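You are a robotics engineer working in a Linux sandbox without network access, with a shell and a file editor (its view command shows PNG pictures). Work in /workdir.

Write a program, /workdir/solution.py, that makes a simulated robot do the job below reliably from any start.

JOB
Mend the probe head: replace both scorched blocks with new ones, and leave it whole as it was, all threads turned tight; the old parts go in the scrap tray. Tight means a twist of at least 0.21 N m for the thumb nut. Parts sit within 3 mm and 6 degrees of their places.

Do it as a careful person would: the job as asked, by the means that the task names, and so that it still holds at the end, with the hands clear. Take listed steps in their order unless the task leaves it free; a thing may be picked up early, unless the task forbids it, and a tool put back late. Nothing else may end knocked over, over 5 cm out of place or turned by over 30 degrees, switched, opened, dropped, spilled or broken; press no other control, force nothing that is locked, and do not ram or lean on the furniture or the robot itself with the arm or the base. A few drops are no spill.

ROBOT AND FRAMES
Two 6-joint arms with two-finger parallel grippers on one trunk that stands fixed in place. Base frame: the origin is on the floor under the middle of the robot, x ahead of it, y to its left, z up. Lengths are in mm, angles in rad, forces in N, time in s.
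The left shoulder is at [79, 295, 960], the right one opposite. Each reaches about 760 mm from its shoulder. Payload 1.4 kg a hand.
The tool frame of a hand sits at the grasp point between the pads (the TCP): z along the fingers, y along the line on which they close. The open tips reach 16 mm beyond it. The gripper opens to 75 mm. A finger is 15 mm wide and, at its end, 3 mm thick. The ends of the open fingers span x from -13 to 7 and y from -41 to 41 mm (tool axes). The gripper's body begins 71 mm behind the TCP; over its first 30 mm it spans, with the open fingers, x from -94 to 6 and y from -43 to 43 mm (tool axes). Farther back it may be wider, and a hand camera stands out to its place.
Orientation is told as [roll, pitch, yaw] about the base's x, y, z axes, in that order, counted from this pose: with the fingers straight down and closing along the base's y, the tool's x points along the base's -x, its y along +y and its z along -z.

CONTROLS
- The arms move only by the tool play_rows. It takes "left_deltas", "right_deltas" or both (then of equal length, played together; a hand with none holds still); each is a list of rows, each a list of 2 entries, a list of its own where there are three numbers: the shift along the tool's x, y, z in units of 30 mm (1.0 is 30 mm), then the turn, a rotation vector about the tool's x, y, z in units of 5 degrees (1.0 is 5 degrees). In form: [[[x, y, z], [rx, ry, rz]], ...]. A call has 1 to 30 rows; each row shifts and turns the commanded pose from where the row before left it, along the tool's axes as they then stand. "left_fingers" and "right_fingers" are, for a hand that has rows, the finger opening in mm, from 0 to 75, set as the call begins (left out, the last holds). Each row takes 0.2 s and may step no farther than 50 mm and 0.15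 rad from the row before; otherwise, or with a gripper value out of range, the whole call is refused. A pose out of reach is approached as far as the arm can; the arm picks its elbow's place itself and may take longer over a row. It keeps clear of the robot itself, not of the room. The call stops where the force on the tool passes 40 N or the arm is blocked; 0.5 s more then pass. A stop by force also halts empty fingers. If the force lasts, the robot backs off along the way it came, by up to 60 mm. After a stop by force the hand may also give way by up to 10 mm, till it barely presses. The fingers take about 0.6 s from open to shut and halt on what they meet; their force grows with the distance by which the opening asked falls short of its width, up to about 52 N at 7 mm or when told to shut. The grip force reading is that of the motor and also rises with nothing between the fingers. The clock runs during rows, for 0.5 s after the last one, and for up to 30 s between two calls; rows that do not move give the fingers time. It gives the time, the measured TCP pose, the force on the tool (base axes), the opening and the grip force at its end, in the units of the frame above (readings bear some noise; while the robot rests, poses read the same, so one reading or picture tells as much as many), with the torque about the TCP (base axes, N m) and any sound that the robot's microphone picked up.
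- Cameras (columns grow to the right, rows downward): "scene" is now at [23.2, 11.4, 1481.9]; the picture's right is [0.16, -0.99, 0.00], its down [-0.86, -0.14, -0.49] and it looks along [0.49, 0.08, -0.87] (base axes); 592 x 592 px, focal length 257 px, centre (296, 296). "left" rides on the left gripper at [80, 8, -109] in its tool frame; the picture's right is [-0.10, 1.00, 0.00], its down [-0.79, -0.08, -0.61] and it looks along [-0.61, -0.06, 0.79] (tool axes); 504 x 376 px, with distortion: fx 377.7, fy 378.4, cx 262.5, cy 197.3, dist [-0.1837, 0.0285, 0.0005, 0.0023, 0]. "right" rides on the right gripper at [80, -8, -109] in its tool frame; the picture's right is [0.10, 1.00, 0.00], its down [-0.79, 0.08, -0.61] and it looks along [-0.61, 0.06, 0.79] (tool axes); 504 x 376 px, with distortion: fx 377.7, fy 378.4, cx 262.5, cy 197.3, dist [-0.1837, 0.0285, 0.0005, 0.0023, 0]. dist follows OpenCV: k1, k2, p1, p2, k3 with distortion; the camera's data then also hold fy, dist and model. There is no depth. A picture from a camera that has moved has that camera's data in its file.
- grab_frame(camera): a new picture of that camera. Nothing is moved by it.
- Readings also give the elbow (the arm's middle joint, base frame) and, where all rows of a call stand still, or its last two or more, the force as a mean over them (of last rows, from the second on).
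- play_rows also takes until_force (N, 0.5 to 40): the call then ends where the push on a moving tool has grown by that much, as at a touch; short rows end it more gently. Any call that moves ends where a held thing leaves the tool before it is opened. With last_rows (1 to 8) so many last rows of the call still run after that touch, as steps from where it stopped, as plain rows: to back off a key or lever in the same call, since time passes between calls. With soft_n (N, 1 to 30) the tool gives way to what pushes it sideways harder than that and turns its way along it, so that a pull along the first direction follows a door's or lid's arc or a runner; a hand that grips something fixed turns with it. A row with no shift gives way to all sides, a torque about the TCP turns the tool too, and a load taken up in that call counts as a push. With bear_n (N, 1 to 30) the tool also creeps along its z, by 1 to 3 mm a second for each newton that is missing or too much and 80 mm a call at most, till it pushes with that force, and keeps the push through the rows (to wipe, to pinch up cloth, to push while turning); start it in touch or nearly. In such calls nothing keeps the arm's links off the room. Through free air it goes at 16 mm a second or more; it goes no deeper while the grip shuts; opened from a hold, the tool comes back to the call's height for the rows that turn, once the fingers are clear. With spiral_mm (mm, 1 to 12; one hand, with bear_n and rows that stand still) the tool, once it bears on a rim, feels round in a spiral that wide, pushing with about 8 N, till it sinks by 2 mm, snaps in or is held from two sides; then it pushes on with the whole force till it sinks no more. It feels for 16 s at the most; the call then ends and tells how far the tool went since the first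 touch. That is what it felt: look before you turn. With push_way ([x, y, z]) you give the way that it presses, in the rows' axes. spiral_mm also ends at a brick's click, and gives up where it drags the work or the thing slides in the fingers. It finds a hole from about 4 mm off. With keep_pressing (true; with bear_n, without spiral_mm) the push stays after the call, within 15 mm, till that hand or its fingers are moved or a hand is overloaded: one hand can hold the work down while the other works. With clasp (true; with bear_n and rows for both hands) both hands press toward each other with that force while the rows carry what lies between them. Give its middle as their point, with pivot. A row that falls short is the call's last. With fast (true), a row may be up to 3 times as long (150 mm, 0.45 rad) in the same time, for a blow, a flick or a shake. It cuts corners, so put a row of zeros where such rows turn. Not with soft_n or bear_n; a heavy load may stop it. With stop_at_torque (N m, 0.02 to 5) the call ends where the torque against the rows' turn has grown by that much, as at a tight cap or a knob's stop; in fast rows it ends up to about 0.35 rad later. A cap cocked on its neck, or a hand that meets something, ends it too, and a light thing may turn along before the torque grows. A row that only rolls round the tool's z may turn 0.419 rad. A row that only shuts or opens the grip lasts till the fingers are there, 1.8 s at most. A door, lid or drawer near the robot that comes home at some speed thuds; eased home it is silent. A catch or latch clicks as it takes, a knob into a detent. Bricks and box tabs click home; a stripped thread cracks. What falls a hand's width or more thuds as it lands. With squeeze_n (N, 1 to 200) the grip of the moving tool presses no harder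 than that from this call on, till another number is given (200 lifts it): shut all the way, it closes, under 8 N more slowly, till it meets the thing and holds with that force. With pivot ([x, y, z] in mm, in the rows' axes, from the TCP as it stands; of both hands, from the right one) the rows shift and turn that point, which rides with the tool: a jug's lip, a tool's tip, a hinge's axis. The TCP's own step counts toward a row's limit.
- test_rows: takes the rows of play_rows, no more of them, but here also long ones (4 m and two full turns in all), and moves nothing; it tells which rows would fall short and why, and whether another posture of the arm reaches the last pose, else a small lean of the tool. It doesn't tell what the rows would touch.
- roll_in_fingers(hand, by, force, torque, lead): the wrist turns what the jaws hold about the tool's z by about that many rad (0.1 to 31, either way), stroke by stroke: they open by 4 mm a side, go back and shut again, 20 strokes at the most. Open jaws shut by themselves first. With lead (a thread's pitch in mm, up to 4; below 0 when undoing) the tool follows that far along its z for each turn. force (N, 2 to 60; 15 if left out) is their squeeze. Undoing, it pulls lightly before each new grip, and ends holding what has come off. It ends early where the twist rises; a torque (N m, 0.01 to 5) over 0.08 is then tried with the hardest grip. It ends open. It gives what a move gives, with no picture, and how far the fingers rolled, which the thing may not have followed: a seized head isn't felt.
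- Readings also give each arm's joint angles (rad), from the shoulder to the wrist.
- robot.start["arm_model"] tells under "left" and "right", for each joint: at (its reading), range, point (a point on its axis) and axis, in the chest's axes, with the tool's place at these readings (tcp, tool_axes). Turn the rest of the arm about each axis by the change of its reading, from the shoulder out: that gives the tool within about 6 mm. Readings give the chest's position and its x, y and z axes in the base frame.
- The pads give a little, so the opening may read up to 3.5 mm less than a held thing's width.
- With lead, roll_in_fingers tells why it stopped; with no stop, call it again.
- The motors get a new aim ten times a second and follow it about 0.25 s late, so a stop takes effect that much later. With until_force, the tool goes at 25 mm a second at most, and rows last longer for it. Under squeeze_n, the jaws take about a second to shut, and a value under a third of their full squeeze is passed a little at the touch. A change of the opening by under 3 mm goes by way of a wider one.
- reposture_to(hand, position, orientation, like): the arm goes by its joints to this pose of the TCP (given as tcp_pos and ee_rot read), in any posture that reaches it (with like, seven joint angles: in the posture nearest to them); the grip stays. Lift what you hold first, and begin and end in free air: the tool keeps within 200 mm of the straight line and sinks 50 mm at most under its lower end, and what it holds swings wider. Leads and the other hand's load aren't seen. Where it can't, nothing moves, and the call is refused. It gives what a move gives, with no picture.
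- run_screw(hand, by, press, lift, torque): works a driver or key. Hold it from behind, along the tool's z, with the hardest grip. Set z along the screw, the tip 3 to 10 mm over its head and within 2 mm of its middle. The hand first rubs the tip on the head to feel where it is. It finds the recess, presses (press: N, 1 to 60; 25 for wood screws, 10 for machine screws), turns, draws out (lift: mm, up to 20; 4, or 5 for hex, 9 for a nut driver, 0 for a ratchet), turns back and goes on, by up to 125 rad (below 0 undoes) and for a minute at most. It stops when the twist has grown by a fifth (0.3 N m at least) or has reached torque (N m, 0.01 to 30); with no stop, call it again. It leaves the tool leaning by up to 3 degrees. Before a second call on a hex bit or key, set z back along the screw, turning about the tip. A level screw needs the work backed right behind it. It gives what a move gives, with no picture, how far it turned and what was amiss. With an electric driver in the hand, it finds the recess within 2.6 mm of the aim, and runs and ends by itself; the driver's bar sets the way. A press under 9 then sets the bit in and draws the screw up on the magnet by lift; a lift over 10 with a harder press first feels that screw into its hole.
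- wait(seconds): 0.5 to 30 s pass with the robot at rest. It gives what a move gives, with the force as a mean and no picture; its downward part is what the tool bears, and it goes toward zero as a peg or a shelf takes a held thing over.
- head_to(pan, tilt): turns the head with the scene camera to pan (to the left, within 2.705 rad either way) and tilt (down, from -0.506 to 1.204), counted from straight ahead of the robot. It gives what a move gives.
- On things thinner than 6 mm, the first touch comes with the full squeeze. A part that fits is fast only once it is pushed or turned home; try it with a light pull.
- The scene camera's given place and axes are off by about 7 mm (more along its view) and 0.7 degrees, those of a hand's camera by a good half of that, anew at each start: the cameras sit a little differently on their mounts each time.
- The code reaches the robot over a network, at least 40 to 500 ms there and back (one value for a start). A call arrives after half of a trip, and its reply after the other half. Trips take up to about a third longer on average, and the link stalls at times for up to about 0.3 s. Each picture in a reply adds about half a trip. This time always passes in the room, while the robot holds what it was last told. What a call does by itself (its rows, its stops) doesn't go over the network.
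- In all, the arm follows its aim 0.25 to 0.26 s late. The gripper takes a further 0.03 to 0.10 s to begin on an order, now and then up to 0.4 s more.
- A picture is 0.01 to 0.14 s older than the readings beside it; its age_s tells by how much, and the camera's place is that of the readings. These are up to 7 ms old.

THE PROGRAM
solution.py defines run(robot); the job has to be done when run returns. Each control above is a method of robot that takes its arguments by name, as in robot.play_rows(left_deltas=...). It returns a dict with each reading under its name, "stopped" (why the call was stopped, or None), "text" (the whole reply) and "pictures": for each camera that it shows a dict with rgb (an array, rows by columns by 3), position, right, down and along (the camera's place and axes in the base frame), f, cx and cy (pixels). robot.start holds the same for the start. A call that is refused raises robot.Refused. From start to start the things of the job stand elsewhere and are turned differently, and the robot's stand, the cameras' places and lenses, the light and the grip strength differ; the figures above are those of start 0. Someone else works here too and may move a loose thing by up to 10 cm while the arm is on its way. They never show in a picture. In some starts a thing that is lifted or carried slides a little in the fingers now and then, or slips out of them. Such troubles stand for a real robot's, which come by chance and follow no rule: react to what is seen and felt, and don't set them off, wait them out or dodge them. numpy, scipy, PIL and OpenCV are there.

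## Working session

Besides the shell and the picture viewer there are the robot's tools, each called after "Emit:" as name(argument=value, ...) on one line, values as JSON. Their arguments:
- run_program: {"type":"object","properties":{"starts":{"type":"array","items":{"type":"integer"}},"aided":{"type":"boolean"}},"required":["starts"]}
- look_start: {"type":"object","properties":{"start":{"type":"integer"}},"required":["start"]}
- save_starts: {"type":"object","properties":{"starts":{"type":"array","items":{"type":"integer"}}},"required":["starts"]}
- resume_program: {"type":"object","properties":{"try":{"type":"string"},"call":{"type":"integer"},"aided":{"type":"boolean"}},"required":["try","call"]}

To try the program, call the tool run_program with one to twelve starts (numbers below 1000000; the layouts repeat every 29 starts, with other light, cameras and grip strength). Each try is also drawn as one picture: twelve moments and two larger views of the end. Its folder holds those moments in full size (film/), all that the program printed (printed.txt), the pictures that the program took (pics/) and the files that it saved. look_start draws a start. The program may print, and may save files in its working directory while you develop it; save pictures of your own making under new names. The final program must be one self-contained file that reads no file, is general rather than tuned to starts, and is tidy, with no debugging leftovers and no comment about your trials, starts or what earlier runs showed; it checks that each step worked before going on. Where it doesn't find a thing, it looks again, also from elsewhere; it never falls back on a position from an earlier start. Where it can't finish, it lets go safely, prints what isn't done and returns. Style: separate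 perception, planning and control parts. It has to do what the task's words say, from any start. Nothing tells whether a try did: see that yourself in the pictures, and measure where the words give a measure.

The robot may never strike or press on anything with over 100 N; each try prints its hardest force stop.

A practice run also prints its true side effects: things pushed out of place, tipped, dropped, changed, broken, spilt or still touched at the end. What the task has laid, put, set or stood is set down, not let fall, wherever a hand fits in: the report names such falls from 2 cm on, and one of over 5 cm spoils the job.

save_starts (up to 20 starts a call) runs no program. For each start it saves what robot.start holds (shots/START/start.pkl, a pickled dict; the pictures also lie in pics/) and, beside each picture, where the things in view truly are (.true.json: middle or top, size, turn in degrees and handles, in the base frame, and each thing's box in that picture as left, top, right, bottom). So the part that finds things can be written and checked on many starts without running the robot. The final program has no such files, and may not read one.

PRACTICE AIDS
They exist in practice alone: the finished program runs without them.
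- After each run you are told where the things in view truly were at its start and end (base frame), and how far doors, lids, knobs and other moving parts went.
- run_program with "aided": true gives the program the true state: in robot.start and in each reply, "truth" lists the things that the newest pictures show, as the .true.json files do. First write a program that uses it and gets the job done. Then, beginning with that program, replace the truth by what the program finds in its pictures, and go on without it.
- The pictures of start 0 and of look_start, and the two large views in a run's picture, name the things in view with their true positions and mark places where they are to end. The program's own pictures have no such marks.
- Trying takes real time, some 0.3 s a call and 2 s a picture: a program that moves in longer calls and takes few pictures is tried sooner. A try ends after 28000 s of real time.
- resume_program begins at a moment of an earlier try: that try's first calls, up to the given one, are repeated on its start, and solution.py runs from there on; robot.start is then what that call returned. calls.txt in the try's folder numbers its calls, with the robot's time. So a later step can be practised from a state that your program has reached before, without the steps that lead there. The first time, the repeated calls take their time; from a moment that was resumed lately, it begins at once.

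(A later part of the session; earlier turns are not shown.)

```bash
cd /workdir; cat src/f_planning.py src/g_grasps.py
```

```text
# =============================================================================
# Planning, part 2: what stands where, and which poses and ways are free
# =============================================================================

MOUNT = Shape().box(300, 810, 850, 897, x=3)
PARK_RADIUS, PARK_HEIGHT, PARK_SWING = 150.0, 990.0, 14 * DEG
TILTS = np.array([0, 10, 20, 28, 35, 41, 46, 50, -12, -24, -34, -42]) * DEG
LEAST_ROOM, LEAST_GAP, TRAVEL_GAP = 0.05, 0.7, 12.0
# How far a way rises and how far it is drawn toward the shoulder, in the order of preference.
DETOURS = sorted(itertools.product((0, 15, 30, 50, 80, 120, 160, 200), (0, 60, 130, 220, 320)),
                 key=lambda detour: detour[0] + 0.3 * detour[1])


class Part:
    """A loose part. Its state: "fitted" in the head, "loose", "held", "lost" or "scrapped"."""

    def __init__(self, name, kind, place, seat=None):
        self.name, self.kind, self.place, self.seat = name, kind, place, seat
        self.state = "loose" if seat is None else "fitted"
        self.secure = seat is not None

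    @property
    def form(self):
        return FORMS[self.kind]

    def is_round_from_above(self):
        return self.form.round and abs(self.place[2, 2]) > 0.9

    def stands_free(self):
        """Whether it stands upright on the bench or in a tray."""
        return lean_of(self.place) < 3 * DEG and self.place[2, 3] < BENCH_Z + TRAY_FLOOR + 1


class Scene:
    """Everything that is known about the bench."""

    def __init__(self, head):
        self.head, self.leaflet, self.trays, self.parts, self.bench = head, None, {}, [], BenchMap()
        self.kept_free = Shape()

    def seat(self, x, height):
        return self.head @ pose([x, 0, height])

    def those(self, kind, *states):
        return [part for part in self.parts if part.kind == kind and (not states or part.state in states)]

    def tray_at(self, point):
        """The colour of the tray that a point lies in, or None."""
        return next((colour for colour, place in self.trays.items() if within(point, place, TRAY_SIZES[colour])), None)

    def floor_at(self, point):
        """How high above the bench a thing stands at this point."""
        for plate in self.those("plate", "fitted", "loose"):
            if within(point, plate.place, PLATE_SIZE):
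                return plate.place[2, 3] + PLATE_SIZE[2] - BENCH_Z
        return BASE_TOP if within(point, self.head, BASE_SIZE) else TRAY_FLOOR if self.tray_at(point) else 0.0

    def standing(self, place):
        """The pose of a thing that stands upright at this place."""
        return upright([*place[:2, 3], BENCH_Z + self.floor_at(place[:3, 3])], yaw_of(place))

    def lay(self, part, place):
        """Notes where a loose part is. Of its two like poses, it is given the one nearer to its last."""
        if lean_of(place) < TIPPED and place[:3, 0] @ part.place[:3, 0] < 0:
            place = place @ upright([0, 0, 0], math.pi)
        part.place = place
        part.state = "scrapped" if part.kind == "old" and self.tray_at(place[:3, 3]) == "red" else "loose"

    def found(self, part, place):
        """Notes where a lost part is. A nut or the plate counts as fitted if it is down on the studs."""
        self.lay(part, place)
        play = {"nut": THREAD_TOP - NUT_SEAT + 1.8, "plate": 2.5}.get(part.kind)
        if play and np.linalg.norm(place[:3, 3] - part.seat[:3, 3]) < play:
            part.state, part.secure = "fitted", part.kind == "plate"
            part.place = part.seat if part.secure else part.place

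    def open_seats(self, part):
        return self.empty_sockets() if part.kind in ("old", "new") else [part.seat]

    def move_tray(self, colour, place):
        """Gives a tray a new pose. If that is far from the old one, what stood in it has gone along."""
        old = self.trays.get(colour, place)
        place = upright([*place[:2, 3], BENCH_Z], yaw_of(old) + wrap(yaw_of(place) - yaw_of(old), math.pi))
        for part in self.parts:
            if self.tray_at(part.place[:3, 3]) == colour and not near_each_other(old, place, 12):
                part.place = place @ inverse(old) @ part.place
        self.trays[colour] = place

    def obstacles(self, without=None):
        shape = Shape().add(BASE, self.head, only_hiding=True)
        for x in STUD_X:
            shape.add(STUD, self.seat(x, 0), only_hiding=True)
        for colour, place in self.trays.items():
            shape.add(TRAYS[colour], place, only_hiding=True)
        if self.leaflet is not None:
            shape.add(LEAFLET, self.leaflet, only_hiding=True)
        for part in self.parts:
            if part is not without and part.state not in ("held", "lost"):
                shape.add(part.form.shape, part.place, only_hiding=True)
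        return shape

    def landmark(self, without=None):
        """The head with what is fitted to it, in its own frame."""
        shape, to_head = Shape().add(BASE), inverse(self.head)
        fitted = [part for part in self.parts if part.state == "fitted"]
        for part in fitted:
            shape.add(part.form.shape, to_head @ part.place, only_hiding=part is without or not part.secure)
        for x in STUD_X:
            shape.add(STUD, pose([x, 0, 0]))
        for seat in self.empty_sockets():
            shape.add(SOCKET, to_head @ shifted(seat, -UP * BLOCK_SEAT))
        return shape

    def empty_sockets(self):
        taken = [part.place[:3, 3] for part in self.parts if part.state == "fitted"]
        seats = [self.seat(x, BLOCK_SEAT) for x in SOCKET_X]
        return [seat for seat in seats if all(np.linalg.norm(point - seat[:3, 3]) > 10 for point in taken)]

    def free_spots(self, length, width, yaws, near):
        """Poses on the bare bench for a thing of this size, the nearest and roomiest first."""
        u, v, yaw = (grid.ravel() for grid in np.meshgrid(np.arange(-300, 301, 15), np.arange(-240, 241, 12), yaws))
        places = self.head @ planar(np.column_stack([u, v, 0 * u]), yaw)
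        spine = np.outer(np.linspace(-0.5, 0.5, 1 + round(length / width) * 2) * (length - width), [1, 0, 0])
        points = rotate(places[:, None, :3, :3], spine) + places[:, None, :3, 3]
        room = self.bench.room(points).min(axis=1) - width / 2
        places, points, room = places[room > 8], points[room > 8], room[room > 8]
        solids = self.obstacles().solids + self.kept_free.solids
        room = np.minimum(room, clearance(solids, points + UP * 2, width / 2))
        costs = np.linalg.norm(places[:, :2, 3] - near[:2], axis=1) / 150 + np.maximum(36 - room, 0) / 10
        return ranked(places[room > 8], costs[room > 8])

    def bench_spots(self, part):
        """Upright poses on the bare bench for a part, near its seat or else near the head."""
        near = (self.head if part.seat is None else part.seat)[:3, 3]
        if part.kind == "plate":
            return self.free_spots(*PLATE_SIZE[:2], np.array([0, 15, -15, 35, -35, 60, -60, 90, -90]) * DEG, near)
        return self.free_spots(36, 36, np.arange(0, 360, 30) * DEG, near)

    def scrap_spots(self, block):
        """Poses on the floor of the scrap tray for a block, standing or lying as it does now; the roomiest first."""
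        x, y, yaw = (grid.ravel() for grid in np.meshgrid(np.arange(-24, 25, 12), np.arange(-42, 43, 14),
                                                          np.arange(0, 360, 30) * DEG))
        places = self.trays["red"] @ planar(np.column_stack([x, y, 0 * x + TRAY_FLOOR]), yaw)
        room = self.scrap_room(places)
        places = places[room > 24] @ block.form.resting(block.place[:3, :3])
        return ranked(places, np.maximum(38 - room[room > 24], 0) / 12)

    def scrap_room(self, places):
        """How far poses are inside the scrap tray's walls, and from what stands in it."""
        inside = np.abs(apply(inverse(self.trays["red"]), places[..., :3, 3])[..., :2])
        room = (np.array(TRAY_SIZES["red"][:2]) / 2 - TRAY_WALL - inside).min(axis=-1)
        for part in self.parts:
            if part.state in ("loose", "scrapped"):
                room = np.minimum(room, np.linalg.norm(places[..., :2, 3] - part.place[:2, 3], axis=-1) - 19)
        return room


def within(point, place, size):
    return bool((np.abs(apply(inverse(place), point)[:2]) < np.array(size[:2]) / 2).all())


def ranked(places, costs):
    order = np.argsort(costs)
    return places[order], costs[order]


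def clearance(solids, points, radii):
    """For each row of balls, their least distance from the convex solids."""
    points = np.asarray(points, np.float32)
    least = np.full(points.shape[:-2], 60.0)
    if points.size:
        flat = points.reshape(-1, 3)
        middle, half = (flat.max(axis=0) + flat.min(axis=0)) / 2, np.ptp(flat, axis=0) / 2
        for normals, offsets in solids:
            if (normals @ middle - np.abs(normals) @ half - offsets).max() - np.max(radii) < 60:
                gaps = (normals.astype(np.float32) @ flat.T - offsets.astype(np.float32)[:, None]).max(axis=0)
                least = np.minimum(least, (gaps.reshape(points.shape[:-1]) - radii).min(axis=-1))
    return least


def hand_balls(opening):
    """Balls (x, y, z, radius) that fill out the hand, in the tool's frame. The large ones include a margin."""
    levels = ((17.5, -6, 3), (12, -11, 4), (5, -17, 5), (-2, -23, 6.3), (-10, -30, 7.6), (-28, -45, 15), (-50, -60, 25))
    fingers = [[5.5 + share * (back - 5.5), way * (opening / 2 + out * thickness * (1 - 0.6 * share)), z, 0]
               for z, back, thickness in levels for share in (0, 0.5, 1) for out in (0, 1) for way in (-1, 1)]
    body = [[x, y, -86, 21] for x in (-80, -45, -10) for y in (-30, 0, 30)]
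    rest = [[86, 0, -116, 31], [40, 0, -125, 22], [-44, 0, -135, 45], [-44, 0, -185, 45], [-44, 0, -240, 58]]
    return np.array(fingers + body + rest, float)


def park_pose(model, swing=PARK_SWING):
    """High and near its own shoulder, swung outward a little."""
    yaw = math.copysign(1, model.linkage.shoulder[1]) * swing
    return hand_pose([*model.linkage.shoulder[:2] + PARK_RADIUS * np.array([math.cos(yaw), math.sin(yaw)]),
                      PARK_HEIGHT], yaw)


def sweep(model, start, end):
    """The way by the joints, kept to an even slope."""
    ends = model.aim(np.array([start, end]))[1]
    shares = np.linspace(0, 1, 2 + int(np.abs(ends[1] - ends[0]) @ [40, 25, 25, 15, 15, 9]))[1:]
    tools = model.true_pose(ends[0] + np.outer(shares, ends[1] - ends[0]))
    level = tools.copy()
    level[:, 2, 3] = start[2, 3] + shares * (end[2, 3] - start[2, 3])
    return level if model.aim(level, 2)[2].min() > 0.02 else tools


class Space:
    """The room that one arm has, with the other one parked. The part is the one that it grips or is to grip."""

    def __init__(self, model, scene, opening, part=None, hold=None):
        self.model, self.balls = model, hand_balls(opening)
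        parked = Shape().box(300, 190, PARK_HEIGHT - 25, 1400, 190, -1.12 * model.linkage.shoulder[1])
        self.solids = scene.obstacles(part).solids + MOUNT.solids + parked.solids + [(UP[None], np.array([BENCH_Z]))]
        self.load = None if part is None or hold is None else apply(hold, part.form.corners)

    def gaps(self, tools, loaded=False):
        balls = self.balls
        if loaded and self.load is not None:
            balls = np.vstack([balls, np.column_stack([self.load, np.zeros(len(self.load))])])
        points = balls[:, :3] @ np.swapaxes(tools[:, :3, :3], 1, 2) + tools[:, None, :3, 3]
        return clearance(self.solids, points, balls[:, 3])

    def costs(self, tools, rise=25.0, least_room=LEAST_ROOM):
        """How awkward each pose is; endless where the hand can't be there, or can't rise from there."""
        room = self.model.linkage.solve(tools)[1]
        near = np.flatnonzero(room > -0.6)
        costs = np.full(len(tools), np.inf)
        if len(near):
            room = np.minimum(*(self.model.aim(shifted(tools[near], UP * up), 2)[2] for up in (0, rise)))
            near, room = near[room > least_room], room[room > least_room]
            gaps = self.gaps(tools[near])
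            gaps = np.minimum(gaps, self.gaps(shifted(tools[near], UP * rise)))
            tilt = np.arccos(np.clip(-tools[near, 2, 2], -1, 1))
            costs[near] = np.where(gaps > LEAST_GAP, 2 * tilt ** 2 + 6 * np.maximum(0.25 - room, 0)
                                   + 0.15 * np.maximum(5 - gaps, 0), np.inf)
        return costs

    def headroom(self, tool):
        """How far the joints let the hand rise straight up from a pose."""
        room = self.model.aim(shifted(np.tile(tool, (40, 1, 1)), np.outer(np.arange(1, 41) * 5.0, UP)), 2)[2]
        return 5.0 * np.cumprod(room > 0.025).sum()

    def route(self, start, goal):
        """Poses on a free way: up, across and down, as low as it can be. None if there is none."""
        ends = np.array([start, goal])
        needs = np.minimum(self.gaps(ends, True), TRAVEL_GAP) - 1.5
        direct = straight(start, goal, 8)
        if near_each_other(start, goal, 45) and self.gaps(direct, True).min() > needs.min():
            return direct
        outward = (ends[:, :3, 3] - self.model.linkage.shoulder) * [1, 1, 0]
        best, best_spare, headroom = None, -6.0, [self.headroom(end) for end in ends]
        for rise, pull in DETOURS:
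            raised = shifted(ends, np.clip(ends[:, 2, 3].min() + rise - ends[:, 2, 3], 0, headroom)[:, None] * UP)
            pulls = np.clip(np.linalg.norm(outward, axis=1) - 240, 0, pull)
            first, last = turning = shifted(raised, -unit(outward) * pulls[:, None])
            if (pull and pulls.max() < 0.5 * pull) or self.model.aim(turning, 2)[2].min() < 0.02:
                continue
            out, back = polyline(start, raised[0], first), polyline(last, raised[1], goal)
            across = sweep(self.model, first, last)
            spare = min(self.gaps(across, True).min() - (TRAVEL_GAP - 1.5), self.gaps(out, True).min() - needs[0],
                        self.gaps(back, True).min() - needs[1])
            way = np.concatenate([out, across, back])
            if spare > best_spare and self.model.aim(way[3:], 2)[2].min() > 0:
                best, best_spare = way, spare
            if best_spare >= 0:
                break
        return best

    def route_by(self, start, middle, goal):
        legs = [self.route(start, middle), self.route(middle, goal)]
        return None if any(leg is None for leg in legs) else np.concatenate(legs)


def polyline(*corners):
    return np.concatenate([straight(start, end, 12) for start, end in zip(corners, corners[1:])])


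def near_each_other(a, b, distance=25.0):
    change = difference(a, b)
    return np.linalg.norm(change[:3]) < distance and np.linalg.norm(change[3:]) < 10 * DEG


def squared(hold):
    """A part's pose in the tool's frame once the closing fingers have turned its nearest face square to them."""
    axis = hold[:3, np.abs(hold[1, :3]).argmax()]
    spin = np.cross(axis * np.sign(axis[1]), [0, 1, 0])
    return pose(hold[:3, 3], turn(unit(spin) * math.asin(min(1.0, np.linalg.norm(spin)))) @ hold[:3, :3])
# =============================================================================
# Planning, part 3: grips, strokes and places to look from
# =============================================================================

TIP_CORNERS = np.array([[5.5, 0, 17.5], [-4, 0, 17.5], [-8.5, 0, 14.8]])
STROKE_OPENING = 41.0


def grip_pose(point, yaw, tilt):
    """The hand with its pads over a point, and the lowest corner of its tips as high as that point."""
    axes = hand_pose(np.zeros(3), yaw, tilt)[..., :3, :3]
    lowest = (axes[..., 2, :] @ TIP_CORNERS.T).min(axis=-1)
    return poses(point - rotate(axes, PAD) * [1, 1, 0] - lowest[..., None] * UP, axes)


def hold_in(tool, part):
    """A part's pose in the tool's frame. If it is round from above, its x is taken the way that the fingers lean."""
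    place = part.place
    if part.is_round_from_above():
        ahead, top = np.cross(tool[:3, 1], UP), UP * np.sign(place[2, 2])
        ahead *= -1 if ahead @ tool[:3, 2] < -1e-6 else 1
        place = pose(place[:3, 3], np.column_stack([ahead, np.cross(top, ahead), top]))
    return inverse(tool) @ place


class Grip:
    """A pose of one hand round a part: the width that it will hold, and how far it opens on the way there.

    A stretched grip is askew or short of the part's middle, and only good for bringing it nearer.
    """

    def __init__(self, side, tool, part, width, opening, cost, stretched):
        self.side, self.tool, self.hold = side, tool, hold_in(tool, part)
        self.width, self.opening, self.cost, self.stretched = width, opening, cost, stretched
        self.target = None


def grip_choices(part):
    """Each way to take hold of a part as it lies: the tips' points, the yaws, the width, the stretch and a cost."""
    form, place = part.form, part.place
    middle = apply(place, form.middle)
    underside = middle[2] - np.abs(place[2, :3]) @ form.size / 2
    if part.is_round_from_above():
        sides = [(np.arange(0, 360, 15) * DEG, form.size[0])]
    else:
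        sides = [(math.atan2(place[1, axis], place[0, axis]) + np.array([-90, 90]) * DEG, form.size[axis])
                 for axis in form.grip_axes if abs(place[2, axis]) < 0.4]
    loose_block = part.kind in ("old", "new") and part.state == "loose" and part.stands_free()
    stretches = list(itertools.product((0, 12, 24, 36, 45), (0, 6))) if loose_block else [(0, 0)]
    for (rank, lift), (yaws, width), (skew, short) in itertools.product(enumerate(form.tip_heights), sides, stretches):
        yaws = np.unique(np.add.outer(yaws, [-skew * DEG, skew * DEG]))
        points = np.r_[middle[:2], underside + lift] - short * spins(UP, yaws)[:, :, 0]
        yield points, yaws, width, (skew * DEG, short), 0.4 * rank + skew / 10 + short / 3


def grips(model, scene, part, tilts=TILTS):
    """The grips that one arm can take on a part, the best first."""
    found = []
    for points, yaws, width, (skew, short), extra in grip_choices(part):
        tools = grip_pose(points[:, None], yaws[:, None], np.array(tilts)).reshape(-1, 4, 4)
        for play, narrow in ((12.0, 0.0), (6.0, 0.7)):
            opening = width + play + 20 * math.sin(skew)
            costs = Space(model, scene, opening, part).costs(tools) + extra + narrow
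            found += [Grip(model.side, tool, part, width, opening, cost, bool(skew or short))
                      for tool, cost in zip(tools[np.isfinite(costs)], costs[np.isfinite(costs)])]
            tools = tools[~np.isfinite(costs)]
    return sorted(found, key=lambda grip: grip.cost)


def from_above(places, hold):
    """At which of the poses of a held part the hand would come from above."""
    return places[:, 2, :3] @ hold[2, :3] < -math.cos(TILTS.max() + 3 * DEG)


def best_target(model, scene, part, hold, width, targets, leeway=False):
    """The best of the targets (poses and their costs) for a held part, with its cost; None if none will do.

    A grip is planned without leeway, so that it still gets there with leeway if it turns out a little different.
    """
    places, costs = (values[from_above(targets[0], hold)] for values in targets)
    space = Space(model, scene, width + (5 if leeway else 8), part)
    for first in range(0, len(places), 400):
        batch = slice(first, first + 400)
        tools = shifted(places[batch] @ inverse(hold), UP * 2.5 * leeway)
        totals = space.costs(tools, least_room=LEAST_ROOM / 2 if leeway else LEAST_ROOM) + costs[batch]
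        if np.isfinite(totals).any():
            return places[batch][totals.argmin()], totals.min()
    return None, np.inf


def best_hop(models, scene, part, targets, effort=None, straight_only=False, tilts=TILTS):
    """The best grip that takes a part to one of the targets, or None. Effort: a further cost for each grip."""
    choices = [(grip.cost + (effort(grip) if effort else 0), grip, model) for model in models
               for grip in grips(model, scene, part, tilts)
               if from_above(targets[0], grip.hold).any() and not (straight_only and grip.stretched)]
    best, best_cost = None, np.inf
    for cost, grip, model in sorted(choices, key=lambda choice: choice[0])[:60]:
        if cost + targets[1].min() > best_cost - 0.2:
            break
        grip.target, extra = best_target(model, scene, part, grip.hold, grip.width, targets)
        if cost + extra < best_cost:
            best, best_cost = grip, cost + extra
    return best


def aside_spots(models, scene, part):
    """Spots on the bench for a part. One that has tipped over is stood up, or else laid so that the next grip can."""
    places, costs = scene.bench_spots(part)
    if lean_of(part.place) < TIPPED:
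        return places, costs
    rest = part.form.resting(spins([0, 1, 0], 90 * DEG) if part.place[2, 2] < -0.9 else part.place[:3, :3])
    lying, tilt = places[:3000] @ rest, lean_of(rest) / 2
    tips, yaws = places[:3000, :3, 3] + UP * 3.5, np.arctan2(-lying[:, 1, 2], -lying[:, 0, 2])
    onward = np.min([Space(model, scene, 45, part).costs(tools) for model in models
                     for tools in (grip_pose(tips, yaws, tilt), grip_pose(tips, yaws + math.pi, -tilt))], axis=0)
    places, costs = np.concatenate([places, lying]), np.r_[costs, costs[:3000] + onward + 5]
    return ranked(places[np.isfinite(costs)], costs[np.isfinite(costs)])


def relay_spots(models, scene, part, targets, tilts):
    """Spots on the bench from which an arm can take a part on to one of the targets."""
    places, costs = (values[:3000] for values in scene.bench_spots(part))
    for target in targets[0][::max(1, len(targets[0]) // 12)]:
        arrived = Part(part.name, part.kind, target, target)
        choices = [(grip, model) for model in models for grip in grips(model, scene, arrived, tilts)]
        if choices and len(places):
            grip, model = min(choices, key=lambda choice: choice[0].cost)
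            space, tool = Space(model, scene, grip.opening + 10, part), inverse(grip.hold)
            turns = (0,) if part.kind == "plate" else (0, math.pi)
            costs = costs + np.min([space.costs(places @ upright([0, 0, 0], yaw) @ tool) for yaw in turns], axis=0)
            return ranked(places[np.isfinite(costs)], costs[np.isfinite(costs)])
    return places[:0], costs[:0]


class Strokes:
    """How one arm turns a nut: with this tilt, between two yaws."""

    def __init__(self, side, tilt, low, high):
        self.side, self.tilt, self.low, self.high = side, tilt, low, high

    def tool(self, nut_bottom, yaw):
        return grip_pose(nut_bottom + UP * NUT_HUB, yaw, self.tilt)

    def yaw(self, tool):
        middle = (self.low + self.high) / 2
        return middle + wrap(math.atan2(-tool[0, 1], tool[1, 1]) - middle)


def plan_strokes(models, scene, nut):
    """The arm and tilt that give the longest strokes on a nut's stud, or None."""
    best, best_score = None, -np.inf
    for model in models:
        space = Space(model, scene, STROKE_OPENING, nut)
        toward = nut.seat[:3, 3] - model.linkage.shoulder
        yaws = math.atan2(toward[1], toward[0]) + np.arange(-135, 136, 3) * DEG
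        for tilt in np.arange(0, 41, 5) * DEG:
            costs = space.costs(Strokes(model.side, tilt, 0, 0).tool(nut.seat[:3, 3], yaws), 30)
            for steps in (60, 50, 40, 30, 20):
                worst = np.lib.stride_tricks.sliding_window_view(costs, steps + 1).max(axis=1)
                score = 2 * math.log(steps) - worst.min() - 0.6 * tilt
                if score > best_score:
                    first = worst.argmin()
                    best, best_score = Strokes(model.side, tilt, yaws[first], yaws[first + steps]), score
    return best


def viewpoints(model, scene, point, distance):
    """Poses from which the hand's camera sees a point above the fingers, and their costs."""
    eye, sight = np.array([80.0, 0.0, -109.0]), unit(np.array([-0.45, 0.0, 0.89]))
    yaws, tilts = (grid.ravel() for grid in np.meshgrid(np.arange(0, 360, 15), [-25, -12, 0, 12, 24, 36]))
    axes = hand_pose(np.zeros(3), yaws * DEG, tilts * DEG)[:, :3, :3]
    tools = poses(point - axes @ (eye + sight * distance), axes)
    space = Space(model, scene, FULL_OPENING)
    costs = space.costs(tools, 0) + 4 * (1 + (axes @ sight)[:, 2]) + np.maximum(45 - space.gaps(tools), 0) / 15
    screen = Shape().add(MOUNT)
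    if scene.leaflet is not None:
        screen.add(LEAFLET, scene.leaflet, only_hiding=True)
    hidden = [screen.hides(apply(tool, eye), point[None])[0] for tool in tools]
    return tools, np.where(hidden, np.inf, costs)


def standoff(tool, distance):
    """The pose from which the hand looks at what it is about to grip."""
    return shifted(tool, unit(UP - 0.6 * tool[:3, 2]) * distance)
```

```bash
cd /workdir; cat src/h_arm.py src/i_looking.py
```

```text
# =============================================================================
# Control, part 1: moving one arm and keeping track of where its hand truly is
# =============================================================================

ROW_SHIFT, ROW_TURN, ROWS_PER_CALL = 30.0, 5 * DEG, 30


class Trouble(Exception):
    """A step did not work out."""


class NoWay(Trouble):
    """No free way to a pose was found, and nothing has moved."""


class Link:
    """The robot, with its newest readings."""

    def __init__(self, robot):
        self.robot, self.readings = robot, robot.start
        self.balances = {camera: Picture(data).balance for camera, data in robot.start["pictures"].items()}

    def call(self, name, **arguments):
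        try:
            reply = getattr(self.robot, name)(**arguments)
        except self.robot.Refused as refusal:
            raise Trouble(f"{name} was refused: {refusal}") from refusal
        if "left_tcp_pos" in reply:
            self.readings = reply
        return reply

    def picture(self, camera):
        """A picture, taken once the arms have stopped swaying."""
        self.call("wait", seconds=0.6)
        picture = Picture(self.call("grab_frame", camera=camera)["pictures"][camera], self.balances[camera])
        self.balances[camera] = picture.balance
        return picture


class Arm:
    """One arm. Poses are true ones in the base frame, unless they are called read or commanded.

    Its load has a pose in the tool's frame as it was gripped, the grasp, and one as it was last seen, the hold.
    """

    def __init__(self, link, side):
        self.link, self.side = link, side
        start = link.robot.start
        chest = pose(start["chest position"], Rotation.from_matrix(np.transpose(start["chest axes"])).as_matrix())
        self.model = ArmModel(side, Linkage(start["arm_model"][side], chest))
        self.command = self.read()
        self.tool_in_camera = inverse(Picture(start["pictures"][side]).given_pose) @ self.read()
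        self.parked, self.calibrated = False, False
        self.load, self.grasp, self.hold, self.width = None, None, None, 0.0

    def reading(self, name):
        return np.array(self.link.readings[f"{self.side}_{name}"], float)

    def opening(self):
        return float(self.reading("gripper_width"))

    def read(self):
        axes = Rotation.from_euler("xyz", self.reading("ee_rot")).as_matrix() @ FINGERS_DOWN
        return pose(self.reading("tcp_pos"), axes)

    def joints(self):
        return self.model.linkage.solve(self.read())[0]

    def where(self):
        return corrected(self.read(), self.model.error(self.joints(), self.read()))

    def camera(self):
        return self.where() @ inverse(self.tool_in_camera)

    def picture(self):
        """A picture with the fingers masked. Until the arm is calibrated, they show where the camera sits."""
        picture = self.link.picture(self.side)
        if not self.calibrated:
            fit = find_tool(picture, self.side, self.opening(), self.tool_in_camera)
            self.tool_in_camera = fit.place if fit.support > 0.5 else self.tool_in_camera
        hide_fingers(picture, self.side, self.opening(), self.tool_in_camera)
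        return picture

    def locate(self, picture, shape, place, hint=None):
        """The hand's true pose from a picture of a shape whose place is known, and how sure that is; or None."""
        axes, guess = self.camera()[:3, :3].T, inverse(self.camera()) @ place
        best = None
        for widening in (1.5, 4.0):
            root = self.model.doubt(self.joints()) * widening
            shifts, turns = axes @ root[:3], axes @ root[3:]
            twists = np.vstack([shifts + np.cross(self.tool_in_camera[:3, 3], turns.T).T, turns])
            fits = [fit_shape(picture, shape, guess, twists)]
            if fits[0].support < 0.62 or np.abs(turns).max() > DEG:
                fits.append(fit_shape(picture, shape, guess, twists, search_shape(picture, shape, guess, twists)))
            if hint is not None:
                fits.append(fit_shape(picture, shape, guess, twists, inverse(self.camera()) @ hint))
            fit = max(fits, key=lambda each: each.support)
            if fit.support > (0.45 if best is None else best[0] + 0.05) and fit.count > 25:
                scale = np.linalg.inv(root)
                best = (fit.support, place @ inverse(fit.place) @ self.tool_in_camera,
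                        scale.T @ (fit.information - np.eye(6)) @ scale)
            if fit.support > 0.55 or fit.count < 10 or not self.calibrated:
                break
        return best and best[1:]

    def learn(self, tool, information):
        self.model.learn(self.joints(), self.read(), difference(tool, self.read()), information)

    def learn_height(self, change):
        self.learn(shifted(self.where(), UP * change), np.diag([0, 0, 0.5, 0, 0, 0]))

    def height(self):
        return self.where()[2, 3]

    def lag(self):
        """How far the command is ahead of the hand: a shift and a turn."""
        return difference(self.command, self.read())

    def anchor(self):
        """In free air the command lies about the reading: draws the reckoned command a little toward that."""
        lag, creep = self.lag(), np.r_[[0.4] * 3, [0.08 * DEG] * 3]
        limits = np.r_[[5.0] * 3, [1.4 * DEG] * 3]
        self.command = corrected(self.read(), np.clip(lag - np.clip(0.25 * lag, -creep, creep), -limits, limits))

    def play(self, commands, fingers=None, **options):
        """Runs the commanded pose through the given ones. Gives the reason if that ended early, else None."""
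        self.parked = False
        for first in range(0, len(commands), ROWS_PER_CALL):
            rows, reached = [], self.command
            for command in commands[first:first + ROWS_PER_CALL]:
                step = inverse(reached) @ command
                rows.append([(step[:3, 3] / ROW_SHIFT).tolist(), (turn_vector(step) / ROW_TURN).tolist()])
                reached = command
            arguments = {f"{self.side}_deltas": rows, **options}
            if fingers is not None:
                arguments[f"{self.side}_fingers"] = float(min(fingers, FULL_OPENING))
            reply = self.link.call("play_rows", **arguments)
            self.command = reached
            if reply["stopped"] or "out of reach" in reply["text"]:
                self.command = self.read()
                return reply["stopped"] or "the pose is out of reach"
        return None

    def glide(self, commands, step=36.0, angle=0.14, pause=0, **options):
        """Runs smoothly through commanded poses, after some rows of rest for the fingers."""
        way = np.concatenate([self.command[None], straight(self.command, commands[0], 10), commands[1:]])
        return self.play([self.command] * pause + list(paced(self.model.linkage, way, step, angle)), **options)

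    def follow(self, way, **options):
        return self.glide(self.model.aim(np.array(way))[0], **options)

    def move(self, target, step=24.0, **options):
        return self.follow([target], step=step, **options)

    def nudge(self, change, step=16.0, **options):
        """Moves the commanded pose by a shift and a turn, whatever the hand is doing."""
        return self.glide(corrected(self.command, np.r_[change, 0, 0, 0][:6])[None], step, **options)

    def settle(self, target, across, height, angle, tries=2):
        """Leads the command on until the hand, which trails it, is this near the target. Only for free air."""
        for _ in range(tries):
            miss = difference(target, self.where())
            off = np.repeat([np.linalg.norm(miss[:2]) > across, abs(miss[2]) > height, np.linalg.norm(miss[3:]) > angle],
                            [2, 1, 3])
            if not off.any() or self.nudge(0.7 * miss * off) or np.abs(self.lag()[:3]).max() > 9:
                break

    def set_fingers(self, opening):
        return self.play([self.command], fingers=opening)

    def holds(self):
        return self.load is not None and self.opening() > 0.55 * self.width

    def load_place(self):
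        return self.where() @ self.hold

    def load_up(self, part, width):
        """Notes that the fingers have shut on a part, which has drawn it into their middle and square to them."""
        hold = inverse(self.where()) @ part.place
        hold[1, 3] -= apply(hold, part.form.middle)[1]
        self.load, self.width = part, width
        self.grasp = self.hold = squared(hold)
        part.state, part.secure = "held", False

    def unload(self, state, place=None):
        """Notes that the hand is rid of its load, and gives that part."""
        part, self.load = self.load, None
        part.state, part.place = state, self.load_place() if place is None else place
        return part
# =============================================================================
# Control, part 2: going places and looking
# =============================================================================


class Looker:
    """The two arms and the head camera, with what they have found out about the bench."""

    def __init__(self, robot):
        self.link = Link(robot)
        self.arms = {side: Arm(self.link, side) for side in ("left", "right")}
        self.models = [arm.model for arm in self.arms.values()]
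        self.scene = None

    def draw_in(self, arm, swing=PARK_SWING):
        """Parks an arm before anything is known: straight back toward its shoulder, then round."""
        outward = arm.where()[:2, 3] - arm.model.linkage.shoulder[:2]
        now = math.atan2(outward[1], outward[0]) * math.copysign(1, arm.model.linkage.shoulder[1])
        back, parked = park_pose(arm.model, now), park_pose(arm.model, swing)
        way = np.concatenate([sweep(arm.model, arm.where(), back), sweep(arm.model, back, parked)])
        self.check(arm, arm.follow(way))
        arm.parked = swing == PARK_SWING

    def park(self, arm):
        if not arm.parked:
            self.go(arm, park_pose(arm.model))
            arm.parked = True

    def travel(self, arm, goal, fingers=None):
        for other in self.arms.values():
            if other is not arm:
                self.park(other)
        self.go(arm, goal, fingers)

    def go(self, arm, goal, fingers=None):
        space = Space(arm.model, self.scene, max(arm.opening(), fingers or 0), arm.load, arm.hold)
        way = space.route(arm.where(), goal)
        if way is None:
            way = space.route_by(arm.where(), park_pose(arm.model), goal)
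        if way is None:
            raise NoWay(f"there is no free way for the {arm.side} hand")
        self.check(arm, arm.follow(way, step=26 if arm.load else 36, fingers=fingers))

    def check(self, arm, stop=None):
        """Raises trouble if the load is gone or the last move was stopped."""
        if arm.load and not arm.holds():
            raise Trouble(f"the {arm.unload('lost').name} slipped out of the fingers")
        if stop:
            raise Trouble(f"the {arm.side} hand was stopped: {stop}")

    def overview(self, pan, tilt=1.0):
        """A view of the head camera, with the robot's own mount masked."""
        self.link.call("head_to", pan=float(pan), tilt=float(tilt))
        picture = self.link.picture("scene")
        view = View(picture, picture.given_pose)
        mask = np.zeros(picture.hidden.shape, np.uint8)
        cv2.fillPoly(mask, [view.pixels(ring(170, 830, 897) + [80, 0, 0])[0].astype(np.int32)], 1)
        picture.hidden = mask > 0
        return view

    def survey(self):
        """Finds the head, the trays, the leaflet and the bare bench, with the arms in two places if need be."""
        unread = []
        for swing, pan in ((PARK_SWING, 0.0), (-45 * DEG, 0.0), (-45 * DEG, -0.7), (-45 * DEG, 0.7),
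                           (PARK_SWING, -0.7), (PARK_SWING, 0.7)):
            for arm in self.arms.values():
                self.draw_in(arm, swing)
            unread.append(self.overview(pan))
            head = None if self.scene else find_head(unread[-1])
            if head is not None:
                self.scene = Scene(head)
            while self.scene and unread:
                self.read_overview(unread.pop())
            if self.scene and len(self.scene.trays) == 2 and self.scene.leaflet is not None:
                break
        for arm in self.arms.values():
            if not arm.parked:
                self.draw_in(arm)
        if self.scene is None:
            raise Trouble("the probe head is not to be seen")

    def read_overview(self, view):
        scene = self.scene
        scene.bench.add(view)
        for colour in sorted(TRAYS.keys() - scene.trays.keys()):
            fit = find_tray(view, colour, scene.head[:3, 3])
            if fit:
                scene.trays[colour] = on_bench(fit.place)
        if scene.leaflet is None:
            scene.leaflet = find_leaflet(view, scene.head)

    def look(self, arm, without=None):
        """A view of the camera of a hand in free air. Where it shows the head, the hand learns its true pose by it."""
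        picture, scene = arm.picture(), self.scene
        self.check(arm)
        shape = scene.landmark(without)
        if arm.load:
            shape.add(arm.load.form.shape, inverse(scene.head) @ arm.load_place(), only_hiding=True)
        hint = None if arm.calibrated else find_head(View(picture, arm.camera()))
        found = arm.locate(picture, shape, scene.head, hint)
        arm.anchor()
        if found:
            arm.learn(*found)
        tool = found[0] if found else arm.where()
        return View(picture, tool @ inverse(arm.tool_in_camera), tool, bool(found))

    def effort(self, side, tools):
        """A small cost for the way that a hand has to go."""
        arm = self.arms[side]
        joints = arm.model.linkage.solve(tools)[0]
        return 0.25 * np.abs(joints - arm.joints()).max(axis=-1) + 0.3 * arm.parked

    def view_pose(self, models, point, distance, unlike):
        """The best arm and pose from which to see a point, turned away from some earlier poses."""
        choices = []
        for model in models:
            tools, costs = viewpoints(model, self.scene, point, distance)
            for other in unlike:
                costs = costs + np.maximum(1.6 - np.linalg.norm(tools[:, :3, :3] - other[:3, :3], axis=(1, 2)), 0) * 2
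            costs = costs + self.effort(model.side, tools)
            choices.append((costs.min(), model.side, tools[costs.argmin()]))
        cost, side, tool = min(choices, key=lambda choice: choice[0])
        if not np.isfinite(cost):
            raise NoWay("no hand can get a view of that place")
        return self.arms[side], tool

    def calibrate(self, arm):
        """Lets a hand find itself by two pictures of the head, before it first goes near anything."""
        seen, fixes = [], 0
        while not arm.calibrated:
            if len(seen) == 5:
                raise Trouble(f"the {arm.side} camera does not find the head")
            point = self.scene.head[:3, 3] + UP * 30
            seen.append(self.view_pose([arm.model], point, 230 if fixes else 290, seen)[1])
            self.travel(arm, seen[-1], FULL_OPENING)
            fixes += self.look(arm).fixed
            arm.calibrated = fixes == 2

    def views_of(self, point, distance, count=3, without=None):
        """Goes and looks at a point from one side after another. Gives each view with its arm."""
        seen = []
        for _ in range(count):
            try:
                arm = self.view_pose(self.models, point, distance, seen)[0]
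                self.calibrate(arm)
                seen.append(self.view_pose([arm.model], point, distance, seen)[1])
                self.travel(arm, seen[-1], FULL_OPENING)
            except NoWay:
                continue
            yield arm, self.look(arm, without)

    def views_round(self, point, without=None, radius=120):
        """Views of a point, and then of the places round it."""
        middle = np.r_[point[:2], BENCH_Z + 15]
        yield from self.views_of(middle, 260, 2, without)
        for offset in circle(radius, sides=6):
            yield from self.views_of(middle + np.r_[offset, 0], 280, 1, without)

    def see_tray(self, colour, view):
        """Renews a tray's pose from a view. Tells whether the view shows it."""
        place = self.scene.trays.get(colour)
        fit = None if place is None else fit_tray(view, colour, place)
        if fit is None or fit.support < 0.75:
            moved = find_tray(view, colour, self.scene.head[:3, 3])
            fit = moved if fit is None or (moved and moved.support > fit.support + 0.1) else fit
        if fit:
            self.scene.move_tray(colour, fit.place)
        return bool(fit)

    def search_tray(self, colour):
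        """Looks for a tray round the place where it last was, or else round the head."""
        scene = self.scene
        views = self.views_round(scene.trays.get(colour, scene.head)[:3, 3], None, 120 if colour in scene.trays else 240)
        if not any(self.see_tray(colour, view) for _, view in views):
            raise Trouble(f"the {colour} tray is not to be found")

    def unknown_parts(self, kind, view, without=None, tipped=False):
        """Fits of the parts of a kind that a view shows, apart from those known to be there."""
        scene = self.scene
        known = [part.place[:2, 3] for part in scene.those(kind, "fitted", "loose", "scrapped") if part is not without]
        return [fit for fit in find_resting(view, FORMS[kind], scene.floor_at, scene.obstacles(without), tipped)
                if all(np.linalg.norm(fit.place[:2, 3] - point) > 15 for point in known)]

    def stray(self, part, view):
        """The fit of a part like this one that a view shows in any pose, nearest to its last place; or None."""
        return min(self.unknown_parts(part.kind, view, part, tipped=True), default=None,
                   key=lambda fit: np.linalg.norm(fit.place[:2, 3] - part.place[:2, 3]))

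    def see_part(self, arm, part, view):
        """Renews the pose of a loose part, also if it has been moved. Tells whether it is seen."""
        scene = self.scene
        if scene.tray_at(part.place[:3, 3]):
            self.see_tray(scene.tray_at(part.place[:3, 3]), view)
        fit = fit_resting(view, part.form, part.place, scene.obstacles(part)) or self.stray(part, view)
        if fit:
            scene.lay(part, fit.place)
            arm.learn_height(float(np.clip(-fit.rise, -6, 6)))
        return bool(fit)

    def rise_over(self, seat, part, view):
        """How far above a seat a view shows a part, or None if it isn't there."""
        if not view.fixed:
            return None
        if part.kind == "nut":
            return nut_rise(view, seat, THREAD_TOP - NUT_SEAT)
        return seat_rise(view, part.form, seat, self.scene.obstacles(part))

    def sighting(self, part, view):
        """The pose in which a view shows a lost part, or None."""
        for colour in TRAYS:
            self.see_tray(colour, view)
        for seat in self.scene.open_seats(part):
            rise = self.rise_over(seat, part, view)
            if rise is not None:
                return shifted(seat, UP * max(rise, 0))
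        fit = self.stray(part, view) or fit_resting(view, part.form, self.scene.standing(part.place),
                                                    self.scene.obstacles(part))
        return fit and fit.place

    def search(self, part):
        """Looks for a part round the place where it last was, until two views agree on how it lies."""
        for _, view in self.views_round(part.place[:3, 3]):
            sightings = [self.sighting(part, view)]
            if sightings[0] is None:
                continue
            for _, closer in self.views_of(apply(sightings[0], part.form.middle), 190):
                place = self.sighting(part, closer)
                if place is None:
                    continue
                if any(part.form.alike(place, earlier) for earlier in sightings):
                    return self.scene.found(part, place)
                sightings.append(place)
        raise Trouble(f"the {part.name} is not to be found")
```

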